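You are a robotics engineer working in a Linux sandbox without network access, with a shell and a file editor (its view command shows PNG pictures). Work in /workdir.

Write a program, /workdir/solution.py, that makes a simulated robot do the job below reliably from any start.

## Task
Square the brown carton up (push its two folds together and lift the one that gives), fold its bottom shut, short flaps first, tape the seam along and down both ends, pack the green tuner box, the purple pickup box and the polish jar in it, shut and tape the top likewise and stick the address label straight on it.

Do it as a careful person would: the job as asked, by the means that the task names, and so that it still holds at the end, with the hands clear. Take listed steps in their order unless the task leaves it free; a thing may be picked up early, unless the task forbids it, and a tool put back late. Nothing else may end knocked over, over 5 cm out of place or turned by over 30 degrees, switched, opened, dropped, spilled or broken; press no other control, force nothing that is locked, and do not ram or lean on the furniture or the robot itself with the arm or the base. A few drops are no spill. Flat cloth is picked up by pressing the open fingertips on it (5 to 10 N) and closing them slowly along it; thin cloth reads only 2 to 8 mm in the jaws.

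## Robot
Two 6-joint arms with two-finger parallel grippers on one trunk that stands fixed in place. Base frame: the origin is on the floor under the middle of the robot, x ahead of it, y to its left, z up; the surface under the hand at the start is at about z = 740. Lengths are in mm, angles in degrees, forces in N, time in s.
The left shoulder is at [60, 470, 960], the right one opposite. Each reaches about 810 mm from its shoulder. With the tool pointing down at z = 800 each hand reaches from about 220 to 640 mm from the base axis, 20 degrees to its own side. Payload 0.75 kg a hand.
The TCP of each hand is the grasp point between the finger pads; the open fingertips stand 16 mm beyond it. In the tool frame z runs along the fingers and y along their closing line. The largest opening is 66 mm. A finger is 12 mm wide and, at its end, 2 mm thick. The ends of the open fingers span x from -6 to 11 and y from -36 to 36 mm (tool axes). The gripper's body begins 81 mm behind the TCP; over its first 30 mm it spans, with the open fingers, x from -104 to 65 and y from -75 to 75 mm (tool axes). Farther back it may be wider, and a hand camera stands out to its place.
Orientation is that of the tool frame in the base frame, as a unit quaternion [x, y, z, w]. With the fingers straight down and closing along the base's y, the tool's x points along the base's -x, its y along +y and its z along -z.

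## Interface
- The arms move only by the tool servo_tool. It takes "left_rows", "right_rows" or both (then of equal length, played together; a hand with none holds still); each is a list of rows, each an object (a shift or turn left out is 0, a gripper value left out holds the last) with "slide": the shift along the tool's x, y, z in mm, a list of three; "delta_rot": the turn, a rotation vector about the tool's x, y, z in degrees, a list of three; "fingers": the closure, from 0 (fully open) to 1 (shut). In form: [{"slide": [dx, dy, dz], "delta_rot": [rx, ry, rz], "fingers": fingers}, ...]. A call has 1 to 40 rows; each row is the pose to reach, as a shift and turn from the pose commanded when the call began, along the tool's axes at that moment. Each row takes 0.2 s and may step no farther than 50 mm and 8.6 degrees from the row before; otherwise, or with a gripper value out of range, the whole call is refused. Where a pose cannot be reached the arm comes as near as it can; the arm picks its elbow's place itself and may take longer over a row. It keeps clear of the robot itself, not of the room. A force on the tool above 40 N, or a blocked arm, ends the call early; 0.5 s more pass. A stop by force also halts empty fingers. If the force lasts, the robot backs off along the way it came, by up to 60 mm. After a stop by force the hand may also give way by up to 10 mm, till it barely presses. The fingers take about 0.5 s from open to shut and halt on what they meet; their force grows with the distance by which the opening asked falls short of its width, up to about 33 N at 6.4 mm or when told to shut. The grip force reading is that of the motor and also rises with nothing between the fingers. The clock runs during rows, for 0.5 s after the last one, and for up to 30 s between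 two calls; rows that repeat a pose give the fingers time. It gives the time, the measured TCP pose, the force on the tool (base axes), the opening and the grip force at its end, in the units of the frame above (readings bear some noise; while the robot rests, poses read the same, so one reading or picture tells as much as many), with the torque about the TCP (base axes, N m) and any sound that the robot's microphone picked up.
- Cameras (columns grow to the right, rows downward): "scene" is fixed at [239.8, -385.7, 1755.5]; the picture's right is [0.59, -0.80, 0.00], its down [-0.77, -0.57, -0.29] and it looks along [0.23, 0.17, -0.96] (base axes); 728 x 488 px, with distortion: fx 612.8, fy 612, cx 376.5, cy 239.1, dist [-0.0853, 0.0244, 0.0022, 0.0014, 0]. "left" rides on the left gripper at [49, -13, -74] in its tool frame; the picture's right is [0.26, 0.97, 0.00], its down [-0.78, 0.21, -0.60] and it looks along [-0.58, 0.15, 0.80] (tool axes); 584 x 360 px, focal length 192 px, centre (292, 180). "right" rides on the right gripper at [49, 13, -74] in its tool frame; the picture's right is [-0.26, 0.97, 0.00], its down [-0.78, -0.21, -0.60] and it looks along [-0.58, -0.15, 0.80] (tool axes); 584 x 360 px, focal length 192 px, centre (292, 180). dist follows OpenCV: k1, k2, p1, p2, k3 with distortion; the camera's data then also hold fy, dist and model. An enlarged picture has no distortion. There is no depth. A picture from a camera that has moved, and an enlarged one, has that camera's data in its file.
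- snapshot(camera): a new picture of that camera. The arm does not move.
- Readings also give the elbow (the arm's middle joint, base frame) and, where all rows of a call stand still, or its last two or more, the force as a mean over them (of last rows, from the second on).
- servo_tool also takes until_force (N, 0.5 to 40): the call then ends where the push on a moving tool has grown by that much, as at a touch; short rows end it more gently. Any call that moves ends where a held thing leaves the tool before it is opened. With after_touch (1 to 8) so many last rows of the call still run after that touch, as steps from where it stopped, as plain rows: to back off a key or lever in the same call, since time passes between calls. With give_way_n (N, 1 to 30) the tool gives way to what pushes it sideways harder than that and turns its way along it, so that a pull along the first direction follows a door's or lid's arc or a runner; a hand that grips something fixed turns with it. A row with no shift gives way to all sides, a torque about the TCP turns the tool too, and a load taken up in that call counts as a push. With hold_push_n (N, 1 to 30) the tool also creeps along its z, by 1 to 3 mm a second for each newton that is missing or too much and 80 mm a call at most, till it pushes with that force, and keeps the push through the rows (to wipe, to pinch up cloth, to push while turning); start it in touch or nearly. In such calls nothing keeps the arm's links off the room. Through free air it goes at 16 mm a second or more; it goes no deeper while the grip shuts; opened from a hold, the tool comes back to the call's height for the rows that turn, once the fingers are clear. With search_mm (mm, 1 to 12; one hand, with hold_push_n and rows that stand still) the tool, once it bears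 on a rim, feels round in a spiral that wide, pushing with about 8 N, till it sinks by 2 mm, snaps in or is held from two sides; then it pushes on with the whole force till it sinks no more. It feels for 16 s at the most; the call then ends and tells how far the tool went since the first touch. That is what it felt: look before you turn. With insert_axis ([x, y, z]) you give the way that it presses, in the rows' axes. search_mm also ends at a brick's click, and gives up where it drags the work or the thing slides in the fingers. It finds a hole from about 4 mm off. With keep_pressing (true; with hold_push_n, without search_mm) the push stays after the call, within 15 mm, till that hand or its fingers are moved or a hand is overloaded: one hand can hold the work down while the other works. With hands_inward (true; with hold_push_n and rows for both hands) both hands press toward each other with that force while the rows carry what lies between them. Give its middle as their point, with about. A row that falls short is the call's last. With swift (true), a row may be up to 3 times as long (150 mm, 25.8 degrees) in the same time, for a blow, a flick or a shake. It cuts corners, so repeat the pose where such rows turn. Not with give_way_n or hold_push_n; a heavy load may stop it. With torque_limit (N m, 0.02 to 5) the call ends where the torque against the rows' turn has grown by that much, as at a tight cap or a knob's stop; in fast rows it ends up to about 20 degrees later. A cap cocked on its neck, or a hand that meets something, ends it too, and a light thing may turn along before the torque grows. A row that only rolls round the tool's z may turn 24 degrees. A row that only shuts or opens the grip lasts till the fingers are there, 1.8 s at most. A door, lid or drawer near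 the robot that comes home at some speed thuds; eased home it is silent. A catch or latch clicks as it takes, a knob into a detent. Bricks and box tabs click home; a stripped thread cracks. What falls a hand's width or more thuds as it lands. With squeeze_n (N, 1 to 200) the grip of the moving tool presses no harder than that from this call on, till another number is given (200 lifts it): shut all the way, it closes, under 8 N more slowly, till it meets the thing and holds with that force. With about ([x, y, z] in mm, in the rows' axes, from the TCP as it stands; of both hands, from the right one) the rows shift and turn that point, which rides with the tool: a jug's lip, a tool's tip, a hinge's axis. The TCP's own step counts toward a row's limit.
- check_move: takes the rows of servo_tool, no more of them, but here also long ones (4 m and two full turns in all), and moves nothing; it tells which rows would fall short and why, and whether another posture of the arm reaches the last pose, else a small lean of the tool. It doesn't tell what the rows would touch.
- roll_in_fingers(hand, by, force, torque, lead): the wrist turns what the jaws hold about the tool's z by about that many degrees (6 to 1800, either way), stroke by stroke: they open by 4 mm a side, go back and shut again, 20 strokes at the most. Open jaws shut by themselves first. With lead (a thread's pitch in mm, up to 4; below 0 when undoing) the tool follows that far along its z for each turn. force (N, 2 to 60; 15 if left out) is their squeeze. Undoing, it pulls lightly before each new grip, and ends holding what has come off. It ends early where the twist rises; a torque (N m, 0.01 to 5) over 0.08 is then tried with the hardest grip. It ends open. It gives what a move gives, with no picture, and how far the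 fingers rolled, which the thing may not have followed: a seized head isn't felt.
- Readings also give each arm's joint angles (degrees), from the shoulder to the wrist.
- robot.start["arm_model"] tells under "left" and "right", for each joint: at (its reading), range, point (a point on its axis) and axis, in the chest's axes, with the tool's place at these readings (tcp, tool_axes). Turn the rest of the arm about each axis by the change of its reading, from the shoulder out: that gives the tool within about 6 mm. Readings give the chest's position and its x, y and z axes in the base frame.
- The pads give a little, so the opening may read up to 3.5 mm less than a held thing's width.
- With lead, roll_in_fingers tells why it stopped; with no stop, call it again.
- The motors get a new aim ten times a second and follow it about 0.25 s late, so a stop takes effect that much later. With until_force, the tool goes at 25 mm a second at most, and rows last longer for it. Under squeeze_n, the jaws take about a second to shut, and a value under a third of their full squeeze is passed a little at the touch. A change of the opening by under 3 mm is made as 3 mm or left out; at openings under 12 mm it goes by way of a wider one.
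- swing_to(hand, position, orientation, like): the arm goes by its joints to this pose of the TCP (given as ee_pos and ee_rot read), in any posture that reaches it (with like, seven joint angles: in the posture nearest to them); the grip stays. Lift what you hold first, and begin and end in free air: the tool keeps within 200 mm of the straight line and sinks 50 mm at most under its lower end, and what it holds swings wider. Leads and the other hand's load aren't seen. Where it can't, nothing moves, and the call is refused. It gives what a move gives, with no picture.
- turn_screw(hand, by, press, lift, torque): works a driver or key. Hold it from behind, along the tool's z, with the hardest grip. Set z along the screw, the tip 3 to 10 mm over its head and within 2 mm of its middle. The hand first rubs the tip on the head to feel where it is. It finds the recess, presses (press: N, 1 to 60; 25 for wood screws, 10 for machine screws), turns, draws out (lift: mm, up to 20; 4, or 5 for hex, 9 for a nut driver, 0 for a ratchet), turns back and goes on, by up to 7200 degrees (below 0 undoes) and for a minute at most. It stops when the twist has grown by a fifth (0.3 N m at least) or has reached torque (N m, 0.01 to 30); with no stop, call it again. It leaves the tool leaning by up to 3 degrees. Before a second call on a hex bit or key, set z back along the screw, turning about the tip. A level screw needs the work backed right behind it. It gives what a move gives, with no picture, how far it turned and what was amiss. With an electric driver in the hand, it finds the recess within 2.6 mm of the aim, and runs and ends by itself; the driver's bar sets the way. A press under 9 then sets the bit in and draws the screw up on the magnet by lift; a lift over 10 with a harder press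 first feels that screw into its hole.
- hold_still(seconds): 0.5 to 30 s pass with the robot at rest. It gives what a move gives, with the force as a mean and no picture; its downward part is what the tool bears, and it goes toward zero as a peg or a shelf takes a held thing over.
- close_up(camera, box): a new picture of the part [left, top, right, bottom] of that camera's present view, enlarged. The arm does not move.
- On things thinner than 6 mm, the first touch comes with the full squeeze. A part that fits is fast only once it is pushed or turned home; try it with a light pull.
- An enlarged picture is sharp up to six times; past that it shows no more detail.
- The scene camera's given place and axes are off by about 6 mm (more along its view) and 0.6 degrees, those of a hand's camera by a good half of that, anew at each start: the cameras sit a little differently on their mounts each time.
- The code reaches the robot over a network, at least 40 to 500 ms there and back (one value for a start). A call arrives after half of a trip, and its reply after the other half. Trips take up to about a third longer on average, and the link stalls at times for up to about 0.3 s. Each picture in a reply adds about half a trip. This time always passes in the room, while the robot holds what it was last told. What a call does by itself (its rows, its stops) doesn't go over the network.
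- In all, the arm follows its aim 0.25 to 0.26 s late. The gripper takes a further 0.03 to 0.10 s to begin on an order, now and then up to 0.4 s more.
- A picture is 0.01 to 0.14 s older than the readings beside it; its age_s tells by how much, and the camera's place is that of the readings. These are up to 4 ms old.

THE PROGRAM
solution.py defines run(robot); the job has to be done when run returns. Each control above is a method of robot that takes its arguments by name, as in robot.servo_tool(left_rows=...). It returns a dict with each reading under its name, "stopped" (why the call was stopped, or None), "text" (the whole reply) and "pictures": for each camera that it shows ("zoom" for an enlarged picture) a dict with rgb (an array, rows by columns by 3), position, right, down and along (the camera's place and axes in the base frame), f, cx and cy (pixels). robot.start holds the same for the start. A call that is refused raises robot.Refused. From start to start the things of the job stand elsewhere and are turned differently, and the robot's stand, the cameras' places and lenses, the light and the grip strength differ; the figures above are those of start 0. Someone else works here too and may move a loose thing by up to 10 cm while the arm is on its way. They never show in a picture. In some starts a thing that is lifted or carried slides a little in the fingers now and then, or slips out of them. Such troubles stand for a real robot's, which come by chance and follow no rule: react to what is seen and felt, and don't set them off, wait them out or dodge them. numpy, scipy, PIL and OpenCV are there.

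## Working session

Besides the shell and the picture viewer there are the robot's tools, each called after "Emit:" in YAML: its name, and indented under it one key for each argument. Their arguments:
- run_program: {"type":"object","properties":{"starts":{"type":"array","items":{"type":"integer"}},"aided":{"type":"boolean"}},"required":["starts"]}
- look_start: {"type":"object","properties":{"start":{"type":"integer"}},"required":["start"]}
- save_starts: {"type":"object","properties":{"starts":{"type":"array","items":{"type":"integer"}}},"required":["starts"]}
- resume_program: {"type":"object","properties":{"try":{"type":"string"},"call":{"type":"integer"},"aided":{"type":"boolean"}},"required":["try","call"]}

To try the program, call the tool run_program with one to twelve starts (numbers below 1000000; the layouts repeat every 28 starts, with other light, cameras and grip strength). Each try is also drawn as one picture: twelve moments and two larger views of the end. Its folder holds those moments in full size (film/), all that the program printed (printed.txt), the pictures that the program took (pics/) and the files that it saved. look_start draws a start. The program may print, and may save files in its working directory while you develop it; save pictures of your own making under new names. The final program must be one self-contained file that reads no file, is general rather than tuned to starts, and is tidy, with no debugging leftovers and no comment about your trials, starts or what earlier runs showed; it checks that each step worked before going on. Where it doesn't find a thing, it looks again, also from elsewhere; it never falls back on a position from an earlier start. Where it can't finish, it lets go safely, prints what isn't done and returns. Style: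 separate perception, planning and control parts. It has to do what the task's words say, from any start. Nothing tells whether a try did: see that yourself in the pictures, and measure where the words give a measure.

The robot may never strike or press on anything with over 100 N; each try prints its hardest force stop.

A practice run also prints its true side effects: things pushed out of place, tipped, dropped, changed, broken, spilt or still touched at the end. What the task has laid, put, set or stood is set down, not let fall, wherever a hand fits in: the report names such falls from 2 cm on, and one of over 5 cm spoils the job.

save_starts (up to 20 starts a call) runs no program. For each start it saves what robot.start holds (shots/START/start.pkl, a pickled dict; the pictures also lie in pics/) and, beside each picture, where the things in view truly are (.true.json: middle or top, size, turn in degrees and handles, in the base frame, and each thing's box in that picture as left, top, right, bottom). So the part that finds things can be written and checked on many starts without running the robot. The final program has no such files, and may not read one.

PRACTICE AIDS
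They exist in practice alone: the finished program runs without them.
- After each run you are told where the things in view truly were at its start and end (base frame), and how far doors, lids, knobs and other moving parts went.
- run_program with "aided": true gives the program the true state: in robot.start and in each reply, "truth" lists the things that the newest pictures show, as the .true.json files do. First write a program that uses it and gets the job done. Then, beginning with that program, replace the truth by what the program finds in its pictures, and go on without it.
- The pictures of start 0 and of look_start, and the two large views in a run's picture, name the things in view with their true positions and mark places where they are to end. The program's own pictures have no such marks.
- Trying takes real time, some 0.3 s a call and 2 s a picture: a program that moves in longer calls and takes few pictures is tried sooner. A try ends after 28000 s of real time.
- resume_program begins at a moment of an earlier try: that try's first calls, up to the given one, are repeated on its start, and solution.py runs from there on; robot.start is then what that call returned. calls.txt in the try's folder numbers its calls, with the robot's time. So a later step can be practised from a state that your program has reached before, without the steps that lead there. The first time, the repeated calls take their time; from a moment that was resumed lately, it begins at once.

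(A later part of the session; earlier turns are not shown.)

```bash
cd /workdir; cat dev/plan.py
```

```text
def grasps_of(name):
    """Tool poses on a thing that is to be packed, in its frame, each with what speaks against it."""
    jar = name == 'polish jar'
    return [(pose((along, 0, 26 + 0.3 * abs(lean)), rz(turn) @ ry(tilt) @ rot(X, lean) @ aim(-Z, Y)), abs(tilt) / 200 + abs(lean) / 40 + abs(along) / 150)
            for turn in range(0, 360, 20 if jar else 180) for tilt in (-30, -15, 0, 15, 30)
            for lean in ((0,) if jar else (-10, -5, 0, 5, 10)) for along in ((0,) if jar else (-28, 0, 28))]


def item_points(name):
    length, width, height = ITEMS[name]
    return lattice(np.linspace(-length / 2, length / 2, 5), (-width / 2, width / 2), (0, height))


def way_up(hand, T, held, blocks):
    """Poses that lift a thing, first out from under whatever stands too near."""
    ways = [[shifted(T, (*side, z)) for z in (12, 85)] for side in [(0, 0)] + [25 * direction(a)[:2] for a in range(0, 360, 45)]]
    return max(ways, key=lambda way: min(min(b.distance(apply(way[0], held)).min() for b in blocks), 12) + min(ease(hand, way), 10))


def above(T, height=105.0):
    """The pose from which a hand comes down to a grasp."""
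    return shifted(T, height * unit(Z - T[:3, 2]))


def pick_cost(hand, T, blocks):
    return strain(hand, [above(T), T]) + shortfall(clearance(line(above(T), T), blocks), 14, 3)


def jaws_level(R):
    """The nearest tool axes in which the jaws close on the level."""
    y = unit(R[:, 1] * (1, 1, 0))
    return aim(R[:, 2] - y * (y @ R[:, 2]), y)


def stop_pose(F, azimuth, flip):
    """The left hand's shut fingers on the table, as a stop for the flat carton's left fold."""
    way = direction(azimuth)
    return F @ tip_pose((-30, 131, 1), aim(leaning(way, 42), -way) @ rz(flip)) @ pose((-5, 0, 0))


def notch_pose(F, corner, preload=0.0, rise=0.0):
    """The right hand, open, with its lower fingertip in the lying carton's right fold."""
    R = aim(leaning(Y, 25), Y)
    tip = vec(-25, preload - LENGTH / 2, 2 + rise) + WIDTH * (rot(X, -corner) @ -Y)
    return F @ pose(tip - R @ vec(0, -33, 16), R)


def lying(F, corner):
    return Carton((*F[:2, 3], heading(F[:, 0]), corner, 0, 0, 0, 0))


def edge_points(solids):
    return np.vstack([np.linspace(s[i], s[j], 9) for s in solids for i, j in ((0, 3), (0, 4), (0, 2), (0, 1), (7, 6), (7, 5), (7, 3))])


def room_for(carton, blocks):
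    points = edge_points(carton.solids)
    return min(b.distance(points).min() for b in blocks)


OVERBENT = 136.0


STOPS = [(azimuth, flip) for azimuth in (-105, -90, -75, -60) for flip in (180, 0)]


def stop_cost(F, way, blocks):
    T = stop_pose(F, *way)
    wall = Block(F @ pose((0, 100, 100)), (274, 42, 160))
    return pick_cost('left', T, blocks) + shortfall(wall.distance(apply(T, BODY)).min(), 10, 2) + abs(way[0] + 90) / 100


def overbend_cost(F, slide, blocks):
    moved = F @ pose((0, 11 - slide, 0))
    return (shortfall(room_for(lying(moved, OVERBENT + 3), blocks), 20, 6) + 0.3 * (slide > 0) + slide / 300
            + strain('right', [notch_pose(moved, a) for a in (90, 115, OVERBENT)]))


def squarings(F, blocks):
    """Ways to square the carton, with their costs: how the left hand stands, and how far both hands then slide it to the right."""
    stops = {way: stop_cost(F, way, blocks) for way in STOPS}
    slides = {slide: overbend_cost(F, slide, blocks) for slide in (0, 25, 50, 75, 100)}
    return {(way, slide): a + b + strain('left', [stop_pose(F @ pose((0, -slide - 8, 0)), *way)])
            for way, a in stops.items() for slide, b in slides.items() if a + b < 20}


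def plan_flat(here, blocks):
    """The place to which the flat carton is best slid, so that the hands have room to square it and stand it up."""
    room = min(room_for(lying(here, 2), blocks), 20)

    def cost(F):
        on_the_way = min(room_for(lying(blend(here, F, t), 2), blocks) for t in (0.33, 0.67))
        total = (shortfall(on_the_way, room, room - 10) + shortfall(room_for(lying(F, 2), blocks), 30, 10)
                 + pick_cost('right', notch_pose(F, 2, -25), blocks) + shortfall(F[0, 3], 470, 400) + abs(heading(F[:, 0])) / 60)
        return total + 0.4 * (F is not here) + (min(squarings(F, blocks).values(), default=20) if total < 8 else 20)

    return best([here] + [place(x, y, turn) for x in range(335, 480, 20) for y in range(-280, -110, 20) for turn in (-10, 0, 10, 20)],
                cost, 'find room for the carton', 12)


def tipped(F, W, angle):
    """The frame in the middle of the carton, turned as the lying one's base, while it is tipped up from F and taken to W."""
    share = min(1.0, angle / 60)
    share *= share * (3 - 2 * share)
    a, late = np.radians(angle), np.radians(max(angle, 60))
    ahead = share * (88.5 * np.sin(late) - 136.5 * np.cos(late) - 88.5)
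    height = 136.5 * np.sin(a) + 88.5 * np.cos(a) + 2 * np.sin(2 * a) + min(2, angle / 3)
    return blend(F, W, share) @ pose((ahead, 0, height), ry(angle))


def tipping_pose(F, W, angle, grasp, back=0.0, turn=0.0):
    """A hand on a short bottom flap; grasp gives its side, the offset along it, the fingers' slope and their roll."""
    side, offset, slope, roll = grasp
    return tipped(F, W, angle) @ pose((-108 - back, side * (LENGTH + CARD) / 2, offset), level(0, slope + turn, roll))


def tipping_path(F, W, grasp):
    return ([tipping_pose(F, W, 0, grasp, 50)] + [tipping_pose(F, W, a, grasp) for a in range(0, 91, 10)]
            + [tipping_pose(F, W, 90, grasp, 25, -10), tipping_pose(F, W, 90, grasp, 52, -20)])


def standing(spot, z=Carton.BOTTOM_UP):
    return Carton((*spot, 90, 0, 0, 0, 0), z)


def plan_tipping(F, blocks):
    """Where the right hand stands the carton up, and by which grasp."""
    def cost(option):
        spot, grasp = option
        path = tipping_path(F, place(*spot), grasp)
        return (shortfall(max(ease('right', path, 0), ease('right', path, 1)), 20, 3) + shortfall(clearance(path, blocks + [TOP], 46), 20, 5)
                + shortfall(room[spot], 40, 20) + abs(spot[1] + 150) / 500 + abs(spot[2] - 45) / 200)

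    room = {spot: room_for(standing(spot), blocks) for spot in ((390, -170, 40), (390, -230, 40), (390, -230, 20), (360, -230, 40), (350, -230, 20))}
    grasps = [(side, offset, slope, 0) for side in (1, -1) for offset in (-20, 15, 50) for slope in (5, 12, 20, 28)]
    return best([(spot, grasp) for spot in room for grasp in grasps], cost, 'stand the carton up', 8)


def fingertip_pose(P, R, toward):
    """The tool pose that has at P that edge of the fingertips which meets first when they move in a direction."""
    return pose(np.asarray(P, float) - R @ vec(5 + 6 * np.clip(4 * R[:, 0] @ toward, -1, 1), 0, 16), R)


def reaching(U, point, way, toward=-Z):
    """A hand with its fingertips at a point of the frame U; way gives the fingers' azimuth, their slope and their roll."""
    return U @ fingertip_pose(point, level(*way), toward)


def on_flap(H, angle, height, along=0.0):
    """A point on the outside of a flap that is folded in by this angle."""
    return apply(H @ pose(R=rot(X, -angle)), (along, -CARD / 2, height))


def flap_pose(H, grasp, angle, turn, opening=CARD, height=62.0):
    """A hand astride a flap, the outer fingertip on it; grasp gives the place along the hinge, the lean along it and the roll."""
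    along, lean, roll = grasp
    turned = H[:3, :3] @ rot(X, -turn)
    return fingertip_pose(on_flap(H, angle, height, along) + opening / 2 * turned[:, 1],
                          turned @ rot(Y, lean) @ aim(-Z, Y) @ rz(roll), -turned[:, 2])


def fold_stages(pinched, end):
    """Rows of flap angle, hand's turn, opening and height that go on from a pinch: the jaws open, and one finger pushes."""
    opening = [(pinched + 2, pinched, 0, 62), (pinched + 5, pinched - 2, 15, 61), (pinched + 9, pinched - 5, 23, 60)]
    return opening + [(a, np.interp(a, (pinched + 13, 85), (pinched - 9, 0)), 30, 58) for a in np.linspace(pinched + 13, end, 9)]


def flap_block(carton, side, angle=0.0):
    return Block(carton.hinge(side) @ pose(R=rot(X, -angle)) @ pose((0, 0, FLAP / 2)), (LENGTH - 3, CARD, FLAP))


def short_fold_cost(carton, side, grasp, blocks):
    H = carton.hinge(side)
    path = [flap_pose(H, grasp, 0, 0, height=107)] + [flap_pose(H, grasp, a, a) for a in (0, 16, 32, 48)]
    path += [flap_pose(H, grasp, *row) for row in fold_stages(48, SHORT_FOLD)[3::2]]
    return (strain('right', path) + shortfall(clearance(path[3:], [flap_block(carton, s) for s in ('front', 'back')], 30), 10, 3)
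            + shortfall(clearance(path, blocks, 30), 30, 10) + abs(grasp[1]) / 60)


SHORT_FOLD = 104.0
SHORT_GRASPS = [(along, lean, roll) for along in (-20, -10, 0, 10, 20) for lean in (-15, 0, 15) for roll in (0, 180)]
BACK_GRASPS = [(88, lean, 180) for lean in (45, 50)]
HALF_SHUT = 42.0
SURFACE = 5.75
HOLDING = (180, 45, 0)


def back_flap_path(carton, grasp):
    """The left hand goes down the back flap till its inner finger has pushed the short flap in, and bends the back flap over that."""
    H = carton.hinge('back')
    return [flap_pose(H, grasp, a, a, height=h) for a, h in ((0, 105), (0, 35), (0, -12), (HALF_SHUT / 2, -12), (HALF_SHUT, -12), (HALF_SHUT, 62))]


def back_flap_cost(carton, grasp, blocks):
    path = back_flap_path(carton, grasp) + [reaching(carton.seam, (15, 0, SURFACE), HOLDING)]
    return strain('left', path) + shortfall(clearance(path, blocks + [TOP], 30), 25, 6) + (grasp[1] - 45) / 20


def pin_path(carton, pin):
    """The right hand's shut fingers push the right short flap down."""
    return [reaching(carton.seam, (*pin[:2], z), pin[2:]) for z in (110, 40, -14)]


def plan_pin(carton, blocks):
    flaps = [flap_block(carton, 'front'), flap_block(carton, 'back'), flap_block(carton, 'back', HALF_SHUT)]

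    def cost(pin):
        path = pin_path(carton, pin)
        return (strain('right', path) + shortfall(clearance(line(path[0], path[2], 25), flaps, 0), 14, 3)
                + shortfall(clearance(path, blocks, 0), 30, 10) + (-87 - pin[0]) / 40 + abs(pin[3] - 55) / 50)

    return best([(x, y, azimuth, down, roll) for x in (-87, -95) for y in (20, 30) for azimuth in (-20, -10, 0, 10)
                 for down in (42, 48, 55) for roll in (0, 180)], cost, 'hold the short flap down')


def front_push(carton, way, angle):
    """The right hand's shut fingers on the outside of the front flap."""
    H = carton.hinge('front')
    return fingertip_pose(on_flap(H, angle, np.interp(angle, (0, 90), (66, 54)), 55), carton.seam[:3, :3] @ level(*way),
                          H[:3, :3] @ rot(X, -angle) @ Y)


def plan_front_push(carton, grasp, blocks):
    left = [b for T in back_flap_path(carton, grasp)[-2:] + [reaching(carton.seam, (15, 0, SURFACE), HOLDING)]
            for b in arm_blocks('left', posture('left', T))[2:]]

    def cost(way):
        path = [front_push(carton, way, a) for a in (-20, 0, 30, 60, 90)]
        return (strain('right', [shifted(path[0], 60 * Z)] + path) + shortfall(clearance(path, left + blocks, 0), 25, 8)
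                + shortfall(flap_block(carton, 'front').distance(apply(path[1], BODY)).min(), 12, 3) + abs(way[0] + 60) / 100 + abs(way[1] - 60) / 50)

    return best([(azimuth, down, roll) for azimuth in (-90, -75, -60, -45) for down in (45, 52, 60) for roll in (0, 180)], cost, 'fold the front flap')


GUN_GRASP = pose((-80, -22.5, -3), ry(-29.5) @ np.diag([1.0, -1, -1]))

# The roller's way by the seam, in rows of x, z, the handle's lean, and the push along x and z.
TAPE_UP = [(-160, -60, -25, 0, 0), (-140, -60, -25, 0, 0), (-133, -52, -25, 0, 0), (-131, -28, -25, 5, 2), (-131, 0, -25, 5, 3),
           (-131, 14, -22, 4, 4), (-131, 26, -15, 3, 4), (-115, 26, -10, 3, 0), (-100, 19, -10, 3, -8), (-40, 16, -12, 3, -10)]
TAPE_ALONG = [(10, 16, -12, 3, -10), (60, 16, -12, 3, -10), (108, 16, -10, 3, -10), (122, 16, -4, 3, -8)]


def tape_off(slope):
    """The roller goes round the last edge and draws a tail out at this slope; then the handle leans back, so that the blade cuts."""
    def row(angle, length, lean, pull):
        c, s = np.cos(np.radians(angle)), np.sin(np.radians(angle))
        return 123.5 + length * c + 12 * s, SURFACE - length * s + 12 * c, lean, pull * c, -pull * s

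    return ([row(slope / 2, 0, slope / 2 - 14, 3), row(slope, 4, slope - 24, 3), row(slope, 66, slope - 24, 3)],
            [row(slope, 68, slope - 36, 3), row(slope, 72, slope - 48, 3), row(slope, 80, slope - 56, 3)])


def gun_pose(U, x, z, lean, y=0.0):
    """The tool pose that has the gun's roller at a point by the seam, its handle leaning toward the left end."""
    down = -(ry(lean) @ Z)
    R = np.column_stack([down, np.cross(Y, down), Y])
    return U @ pose(vec(x, y, z) - R @ ROLLER, R) @ GUN_GRASP


def gun_path(U, rows):
    return [gun_pose(U, *row[:3]) for row in rows]


def gun_strain(path):
    """With the gun's weight in the hand, the elbow has to stay well bent."""
    qs = follow('right', path, postures('right', path[0])[0]) if ease('right', path) > 0 else None
    return 99.0 if qs is None else strain('right', path) + shortfall(qs[:, 2].min(), 62, 45)


def tape_cost(carton, slope):
    return gun_strain(gun_path(carton.seam, TAPE_UP[::3] + TAPE_ALONG[1::2] + sum(tape_off(slope), []))) + (60 - slope) / 40


SLOPES = (30, 40, 50, 60)


def plan_steadying(carton, slope, blocks):
    """Where the left hand presses on the back flap while the gun goes by."""
    path = gun_path(carton.seam, TAPE_ALONG + sum(tape_off(slope), []))
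    path = route(path[0], path[1:], 20, 10)
    gun = [Block(T @ inv(GUN_GRASP) @ pose(middle), size) for T in path for size, middle in (((108, 108, 58), (0, 0, 0)), ((70, 60, 58), (85, -46, 0)))]

    def cost(option):
        T = reaching(carton.seam, (option[0], -68, SURFACE), option[1:])
        return (strain('left', [shifted(T, 40 * Z), T]) + shortfall(clearance([T], gun, 0), 20, 8) + shortfall(clearance([T], blocks, 0), 25, 8)
                + option[0] / 200 + (50 - option[2]) / 80)

    x, *way = best([(x, azimuth, down, roll) for x in (30, 55, 80) for azimuth in (130, 140, 150) for down in (30, 40, 50) for roll in (0,)],
                   cost, 'steady the carton')
    return (x, -68, SURFACE), way


def wipe_path(U, down):
    """The left hand's fingertips come down on the tape's loose tail and smooth it on to the end wall."""
    return [reaching(U, (x, 0, z), (180, down, 0), -X) for x, z in ((140, 55), (129, 16), (123, -4), (122, -25), (122, -66), (150, -66))]


def wipe_cost(carton, down, blocks):
    path = wipe_path(carton.seam, down)
    return strain('left', path) + shortfall(clearance(path, blocks + [TOP], 20), 20, 6) + abs(down - 25) / 50


WIPES = (15, 25, 35, 45)


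def plan_work(z, blocks, near):
    """The place where both hands can fold and tape the standing carton."""
    def cost(spot):
        carton = standing(spot, z)
        total = shortfall(room_for(carton, blocks), 40, 12) + shortfall(spot[0], 410, 380) + np.hypot(*np.subtract(spot[:2], near)) / 600
        for part in (lambda: min(back_flap_cost(carton, grasp, blocks) for grasp in BACK_GRASPS), lambda: min(tape_cost(carton, s) for s in SLOPES),
                     lambda: min(wipe_cost(carton, down, blocks) for down in WIPES)):
            total += part() if total < 12 else 0
        return total

    spot = best([(x, y, turn) for x in (380, 400, 420, 440) for y in range(-220, -90, 20) for turn in (30, 37, 44, 51, 58)], cost, 'find room to work', 12)
    print('plan work', spot, '%.1f' % cost(spot))
    return spot


BALANCE = pose((0, 0, 15))


def carrying(M, hand, slope, roll):
    """A hand's open fingertips on an end wall; M is the carton's balance point, with z toward its open top."""
    inward = -SIDE[hand] * X
    R = level(heading(inward), slope, roll)
    edge = 6 * np.clip(4 * R[:, 0] @ inward, -1, 1) * level(heading(inward), 0, roll)[:, 0]
    return M @ fingertip_pose(edge - 123.5 * inward, R, inward)


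def turning_over(start, middle, end, sense):
    """The carton's balance point as it is lifted, rolled over and set down, with the hands' shares of their first and last slope."""
    lifted, turned = shifted(start, 36 * Z), middle @ pose(R=rot(X, 180))
    rows = [(T, -1, 0) for T in [start] + line(start, lifted, 9.1)]
    rows += [(blend(lifted, turned, t), t - 1, 0) for t in np.linspace(0, 1, 21)[1:]]
    rows += [(middle @ pose(R=rot(X, sense * a)), 0, 0) for a in np.linspace(180, 0, 33)[1:]]
    rows += [(blend(middle, shifted(end, 40 * Z), t), 0, t) for t in np.linspace(0, 1, 21)[1:]]
    return rows + [(shifted(end, z * Z), 0, 1) for z in (28, 17, 8, 0)]


def carrying_path(rows, hand, first, last, roll):
    return [carrying(M, hand, a * first + b * last, roll) for M, a, b in rows]


def plan_turning(carton, blocks):
    """The carton's way as it is turned over, and each hand's first slope, last slope and roll."""
    start = carton.frame @ pose(R=rot(X, 180)) @ BALANCE
    outline = apply(inv(BALANCE), edge_points(carton_solids(pose(), 90, [0] * 4, [90] * 4)))
    body = Block(inv(BALANCE) @ pose((0, 0, 41.5)), (247, 177, 190))

    def hand_cost(rows, hand, grasp):
        path = carrying_path(rows, hand, *grasp)
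        own = min(body.distance(apply(inv(rows[i][0]) @ path[i], BODY)).min() for i in (0, -1))
        return (shortfall(max(ease(hand, [shifted(path[0], 50 * Z)] + path, flip) for flip in (0, 1)), 20, 3) + shortfall(own, 20, 8)
                + shortfall(clearance(path, blocks + [TOP]), 25, 8) + (grasp[0] + grasp[1]) / 200)

    def plan(spot, turn, sense):
        rows = turning_over(start, place(*spot[:2], turn + 90, 948), standing(spot, Carton.TOP_UP).frame @ BALANCE, sense)
        total, grasps = shortfall(min(b.distance(apply(M, outline)).min() for b in blocks for M, _, _ in rows[8::4]), 25, 8), {}
        for hand in HANDS if total < 8 else ():
            costs = {g: hand_cost(rows[::4], hand, g) for g in [(a, b, roll) for a in (20, 32, 50) for b in (20, 35, 50) for roll in (0, 180)]}
            grasps[hand] = min(costs, key=costs.get)
            total += costs[grasps[hand]]
        print('plan turn', spot, turn, sense, '%.1f' % total, grasps) if total < LOGGED else None
        return total, spot, rows, grasps

    spots = ((420, -130, 20), (420, -190, 25), (390, -180, 40), (390, -230, 25))
    return best([plan(spot, turn, sense) for spot in spots for turn in (0, 20) for sense in (1, -1)], lambda p: p[0], 'turn the carton over', 12)[1:]
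LOGGED=0
```

```bash
cd /workdir; sed -n 1,260p dev/job.py
```

```text
OVERVIEWS = {'left': [((440, 150), -30, 65, 480), ((430, -230), -75, 48, 600), ((430, -230), -50, 45, 520, -50),
                      ((430, -230), -100, 42, 570, 40), ((430, -230), -75, 45, 520, 150), ((430, -120), -50, 65, 480, -110)],
             'right': [((430, -230), 20, 60, 520), ((430, -230), 75, 45, 520), ((430, -230), -15, 48, 480, -20),
                       ((430, -230), 40, 75, 470, -60), ((430, -230), 50, 52, 470, 140), ((440, -560), -10, 65, 480)]}
REGIONS = {'flat carton': ((430, -140), (200, 220)), 'tape gun': ((480, -570), (220, 260)), 'label feeder': ((570, 110), (220, 230)),
           'leaflet': ((690, -170), (150, 220))}
TRIES = 5
STORE = ((10, -82), (10, 0), (10, 82))


class Job:
    """The steps of the job, and what is known between them."""

    def __init__(self, robot):
        self.rig = Rig(robot)
        self.sight = Sight(self.rig)
        self.things = dict(things_of_the_job(), carton=Carton())
        self.fixed = [Block(pose((600, 0, 780)), (900, 2400, 100)), Block(pose((760, -150, 880)), (400, 700, 280))]
        self.held = dict.fromkeys(HANDS)

    @property
    def carton(self):
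        return self.things['carton']

    def blocks(self, *without):
        return self.fixed + [b for name, t in self.things.items() if t.values is not None and name not in without for b in t.blocks]

    def travel(self, hand, T, fingers=None, then=(), without=()):
        """Takes a hand round the obstacles to a pose from which it can go on through the poses in then."""
        rig, other = self.rig, HANDS[hand == 'left']
        path = [T] + route(T, then, 60, 15)
        flip = int(min(ease(hand, path, 1), 12) > min(ease(hand, path, 0), 12) + 2)
        qs = postures(hand, T)
        if not qs or margin(qs[flip]) < 0:
            raise Trouble('the %s hand cannot reach' % hand)
        blocks = self.blocks(*without) + arm_blocks(other, rig.arm[other].q)
        rig.drive({hand: way_round(hand, rig.arm[hand].want, qs[flip], blocks, held=self.held[hand])},
                  None if fingers is None else {hand: fingers}, push={hand: np.zeros(3)})
        if not rig.reply['stopped'] and not (rig.arm[hand].in_step and np.linalg.norm(rig.arm[hand].lag) < 14):
            rig.swing(hand, qs[flip])

    def holds(self, hand, width):
        return max(width - 6, 0.8) < self.rig.arm[hand].width < width + 4

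    def rest(self, hand):
        self.travel(hand, pose((290, 430 * SIDE[hand], 1010), level(0, 90)))

    def look_at(self, hand, point, distance=330.0, turn=0.0):
        """A picture of a point, from as steeply above as the arm can."""
        blocks = self.blocks()
        options = [(looking(hand, point, bearing(hand, point) + turn + t, down, d), abs(down - 62) / 60 + abs(t) / 90 + (d - distance) / 400)
                   for t in (0, -20, 20) for down in (75, 62, 50, 40) for d in distance + vec(0, 70, 150, 250)]
        T, _ = best(options, lambda o: o[1] + strain(hand, o[:1]) + shortfall(clearance(o[:1], blocks), 40, 30), 'look')
        self.travel(hand, T)
        return self.sight.view(hand)

    def look_for(self, hand, thing, middle, reach):
        """Looks for a thing from several sides."""
        views = []
        for turn, distance in ((0, 380), (35, 420), (-35, 420), (0, 520)):
            views += [self.look_at(hand, (*middle, thing.z), distance, turn)]
            if locate(views[-1:], thing, middle, reach) or locate(views + [self.sight.view('scene')], thing, middle, reach):
                return
        raise Trouble('the %s is not to be seen' % thing.name)

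    def survey(self):
        """Finds the things, and with them how far the arms' readings are off."""
        views, carton = [], self.things['flat carton']
        for i in range(len(OVERVIEWS['left'])):
            for hand in HANDS:
                point, *way = OVERVIEWS[hand][i]
                self.travel(hand, looking(hand, (*point, TABLE), *way), fingers=float(i not in (0, 5)))
            views += [self.sight.view(camera) for camera in HANDS + ('scene',) * (i in (0, 5))]
        open_views = views[:2] + views[-3:-1]
        carton.values, _ = search(views, carton, *REGIONS[carton.name])
        if self.sight.calibrate([carton], views, open_views, (40, 30, 24, 16, 10, 6, 4)) < 0.6:
            raise Trouble('the flat carton is not to be seen')
        regions = {name: REGIONS.get(name, ((410, 130), (220, 260))) for name in ('tape gun', 'label feeder', *ITEMS)}
        found = [self.things[name] for name, region in regions.items() if locate(views, self.things[name], *region)]
        self.sight.calibrate([carton] + found, views, open_views, (6, 4, 3, 3))
        for name, region in regions.items():
            if self.things[name].values is None:
                self.look_for('right' if name == 'tape gun' else 'left', self.things[name], *region)
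        self.fixed, leaflet = [], self.things['leaflet']
        values, quality = search(views, leaflet, *REGIONS[leaflet.name])
        leaflet.values = values if quality > 0.15 else None
        print('leaflet',values,quality)
        self.things['carton'], carton.values = lying(carton.frame, 2.0), None

    def pick(self, hand, thing, options):
        """Takes up a thing that is to be packed, by one of the grasps offered; gives the grasp."""
        rig = self.rig
        for _ in range(6):
            blocks = self.blocks(thing.name)
            before = thing.frame
            grasp, _ = best(options(), lambda g: pick_cost(hand, before @ g[0], blocks) + g[1], 'reach the ' + thing.name)
            self.travel(hand, above(before @ grasp), 0, [before @ grasp])
            if not locate([self.sight.view(hand)], thing, thing.values[:2], 25):
                self.look_for(hand, thing, thing.values[:2], 150)
                continue
            if len(thing.turns) > 1:
                thing.values[2] = heading(before[:, 0]) + wrapped(thing.values[2] - heading(before[:, 0]), 180)
            if gap(before, thing.frame)[0] > 20 or gap(before, thing.frame)[1] > 15:
                continue
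            T = thing.frame @ grasp
            rig.move(hand, above(T, 45), mm=20)
            rig.move(hand, T, mm=12)
            if not rig.reply['stopped'] and rig.arm[hand].lag[2] > -8:
                rig.grip(hand, 1)
                self.held[hand] = apply(inv(grasp), item_points(thing.name))
                rig.move(hand, *way_up(hand, T, self.held[hand], blocks), mm=15)
                if self.holds(hand, ITEMS[thing.name][1]):
                    return grasp
                rig.move(hand, T, mm=15)
                rig.grip(hand, 0)
                self.held[hand] = None
            rig.move(hand, above(T))
        raise Trouble('the %s could not be taken up' % thing.name)

    def put(self, hand, T, closure=0.0):
        """Sets the held thing down from above and lets go."""
        rig, arm = self.rig, self.rig.arm[hand]
        rig.trim(hand)
        rig.move(hand, shifted(T, 12 * Z), mm=20)
        rig.move(hand, shifted(T, -2 * Z), mm=5)
        arm.load, arm.point, self.held[hand] = [], vec(0, 0, 16), None
        rig.grip(hand, closure)
        arm.bias[:] = 0

    def clear_table(self):
        """Sets the things that are to be packed on the robot's platform, where both hands reach them."""
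        rig, waiting = self.rig, list(ITEMS)
        for spot in STORE:
            room = {name: min(pick_cost('left', self.things[name].frame @ g, self.blocks(name)) + cost for g, cost in grasps_of(name))
                    for name in waiting}
            thing = self.things[min(room, key=room.get)]
            grasp = self.pick('left', thing, lambda: grasps_of(thing.name))
            upright = pose(grasp[:3, 3], jaws_level(grasp[:3, :3]))
            turns = [t - heading(grasp[:3, 1]) for t in (90, 270)]
            turn = best(turns, lambda t: pick_cost('left', place(*spot, t, SHELF) @ upright, [POST]), 'reach the platform')
            T = place(*spot, turn, SHELF) @ upright
            self.travel('left', shifted(T, 60 * Z), then=[T], without=[thing.name])
            self.put('left', T)
            rig.move('left', shifted(T, 60 * Z))
            thing.values, thing.z = vec(*spot, turn), SHELF
            waiting.remove(thing.name)

    def watch(self, *hands):
        """Takes hands out of the way, to where they see the carton from their own side."""
        middle, blocks = self.carton.frame[:3, 3], self.blocks()
        for hand in hands:
            options = [(looking(hand, middle, -SIDE[hand] * azimuth, down, distance), abs(azimuth - 80) / 50 + abs(down - 42) / 30 + abs(distance - 500) / 200)
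                       for azimuth in (65, 80, 95) for down in (32, 42, 52) for distance in (440, 500, 560)]
            T, _ = best(options, lambda o: o[1] + strain(hand, o[:1]) + shortfall(clearance(o[:1], blocks), 60, 30), 'watch the carton')
            self.travel(hand, T)

    def see_carton(self, flaps=3.0, others=()):
        """Finds the carton anew, and tells whether it is where it was thought to be; others are what else it may be like."""
        before = self.carton
        for attempt in range(3):
            if attempt == 1:
                self.watch(*HANDS)
            views = [self.look_at(h, before.frame[:3, 3], 450) if attempt == 2 else self.sight.view(h) for h in HANDS] + [self.sight.view('scene')]
            carton, agreement = fit_carton(views, before, flaps)
            if agreement < 0.7:
                guess = max((search_carton(views, c, 144, 35) for c in (before, *others)), key=lambda c: brown_area(views, c))
                carton, agreement = max([(carton, agreement), fit_carton(views, guess, flaps)], key=lambda pair: pair[1])
            if agreement > 0.55:
                self.things['carton'] = carton
                shift, turn = gap(carton.frame, before.frame)
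                return attempt == 0 and shift < 20 and turn < 10
        raise Trouble('the carton is not to be seen')

    def slide_flat(self):
        """Presses on the flat carton and slides it to where there is room; tells whether it was there already."""
        rig, here = self.rig, self.carton.base
        F = plan_flat(here, self.blocks('carton'))
        print('plan flat',F[:2,3],'%.0f'%heading(F[:,0]))
        if F is here:
            return True
        grasps = [pose((0, -85, 26), level(a, 90)) for a in range(0, 360, 30)]
        grasp = best(grasps, lambda g: strain('right', [above(here @ g), here @ g, F @ g]), 'slide the carton')
        self.watch('left')
        self.travel('right', above(here @ grasp), 0, [here @ grasp])
        if self.see_carton():
            rig.move('right', shifted(here @ grasp, 10 * Z), mm=20)
            rig.touch('right', -Z, 24, 3)
            height = rig.goal('right')[2, 3] - (here @ grasp)[2, 3]
            rig.move('right', shifted(here @ grasp, height * Z), push=-3 * Z)
            rig.move('right', shifted(F @ grasp, height * Z), mm=8, deg=2)
            rig.move('right', shifted(F @ grasp, height * Z), push=-3 * Z + 2.5 * unit((F - here)[:3, 3] + 1e-6))
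            rig.move('right', shifted(F @ grasp, 20 * Z), above(F @ grasp), push=0 * Z)
            self.carton.values[:3] = lying(F, 0).values[:3]
            self.watch('right')
            return self.see_carton()
        return False

    def lift_fold(self):
        """Pushes the lying carton's folds together, lifts the right one, and bends the corners past square so that they stay."""
        rig, corner = self.rig, self.carton.values[3]
        corner = corner if corner > 7 else 2.0
        ways = squarings(self.carton.base, self.blocks('carton'))
        way, slide = best(ways, ways.get, 'square the carton', 12)
        print('plan',way,slide,'%.1f'%ways[way,slide])
        stop = stop_pose(self.carton.base, *way)
        self.travel('left', shifted(stop, 60 * Z), 1, [stop])
        self.travel('right', notch_pose(self.carton.base, corner, -24, 70), 0)
        if not self.see_carton():
            return
        F, rise = self.carton.base, 0.0
        rig.both(shifted(stop_pose(F, *way), 12 * Z), notch_pose(F, corner, -24, 6), mm=15)
        if not rig.touch('left', -Z, 30, 6):
            raise Trouble('the left hand does not find the table')
        if corner < 7:
            rig.touch('right', -Z, 30, 2.5, 2)
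            rise = np.clip(rig.at('right')[2, 3] - notch_pose(F, corner)[2, 3] + 8, -6, 6)
        rig.move('right', notch_pose(F, corner, -24, rise))
        rig.move('right', notch_pose(F, corner, -8, rise), mm=6)
        if rig.touch('right', F[:3, 1], 56, 4):
            F = F @ pose((0, (rig.at('right') - notch_pose(F, corner))[:3, 3] @ F[:3, 1], 0))
            print('   rise %.1f shift %.1f'%(rise,(F-self.carton.base)[:3,3]@F[:3,1]))

            def lift(*angles):
                return [notch_pose(F, a, np.interp(a, (4, 8, 11, 20, 90), (8, 17, 17, 8, 4)), rise + np.interp(a, (60, 90), (0, -3)))
                        for a in np.arange(*angles)]

            rig.play({'right': lift(corner + 1, corner + 21, 1.0)}); show('lifted','right'); truth()
            if rig.arm['right'].lag @ F[:3, 1] > 10 and corner < 7:
                rig.play({'right': lift(corner + 20, corner, -2.0)})
            elif not rig.play({'right': lift(corner + 22, 91, 2.0)})['stopped']:
                show('90','right'); truth()
                self.bend_corners(F, slide, rise - 3)
        rig.move('right', shifted(rig.goal('right'), 70 * Z - 20 * F[:3, 1]), mm=15)
        rig.move('left', shifted(rig.goal('left'), 30 * Z + 10 * F[:3, 1]))

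    def bend_corners(self, F, slide, rise):
        """Goes on from the lifted fold, past square and back."""
        rig = self.rig
        rig.move('left', shifted(rig.at('left'), 3 * Z))
        if slide:
            rig.both(*(shifted(rig.goal(h), -slide * F[:3, 1]) for h in HANDS), mm=8)
            F = F @ pose((0, -slide, 0))
        rig.move('left', shifted(rig.goal('left'), 12 * F[:3, 1] + 20 * Z), mm=15)
        self.things['carton'] = lying(F, 90.0)
        self.watch('left'); truth('slid')
        rig.play({'right': [notch_pose(F, a, 4, rise) for a in np.linspace(90, OVERBENT, 16)]}); show('over','right'); truth()
        rig.play({'right': [notch_pose(F, a, 4, rise + 5) for a in np.linspace(OVERBENT, 84, 14)]})

    def square_up(self):
        for _ in range(TRIES + 2):
            if self.carton.values[3] < 12 and not self.slide_flat():
                continue
            self.lift_fold()
            self.watch('right', 'left')
            self.see_carton(others=[lying(self.carton.base, a) for a in (2, 25, 50, 70, 90)])
            if self.carton.values[3] > 70:
                return
        raise Trouble('the carton would not open')

    def stand_up(self):
```

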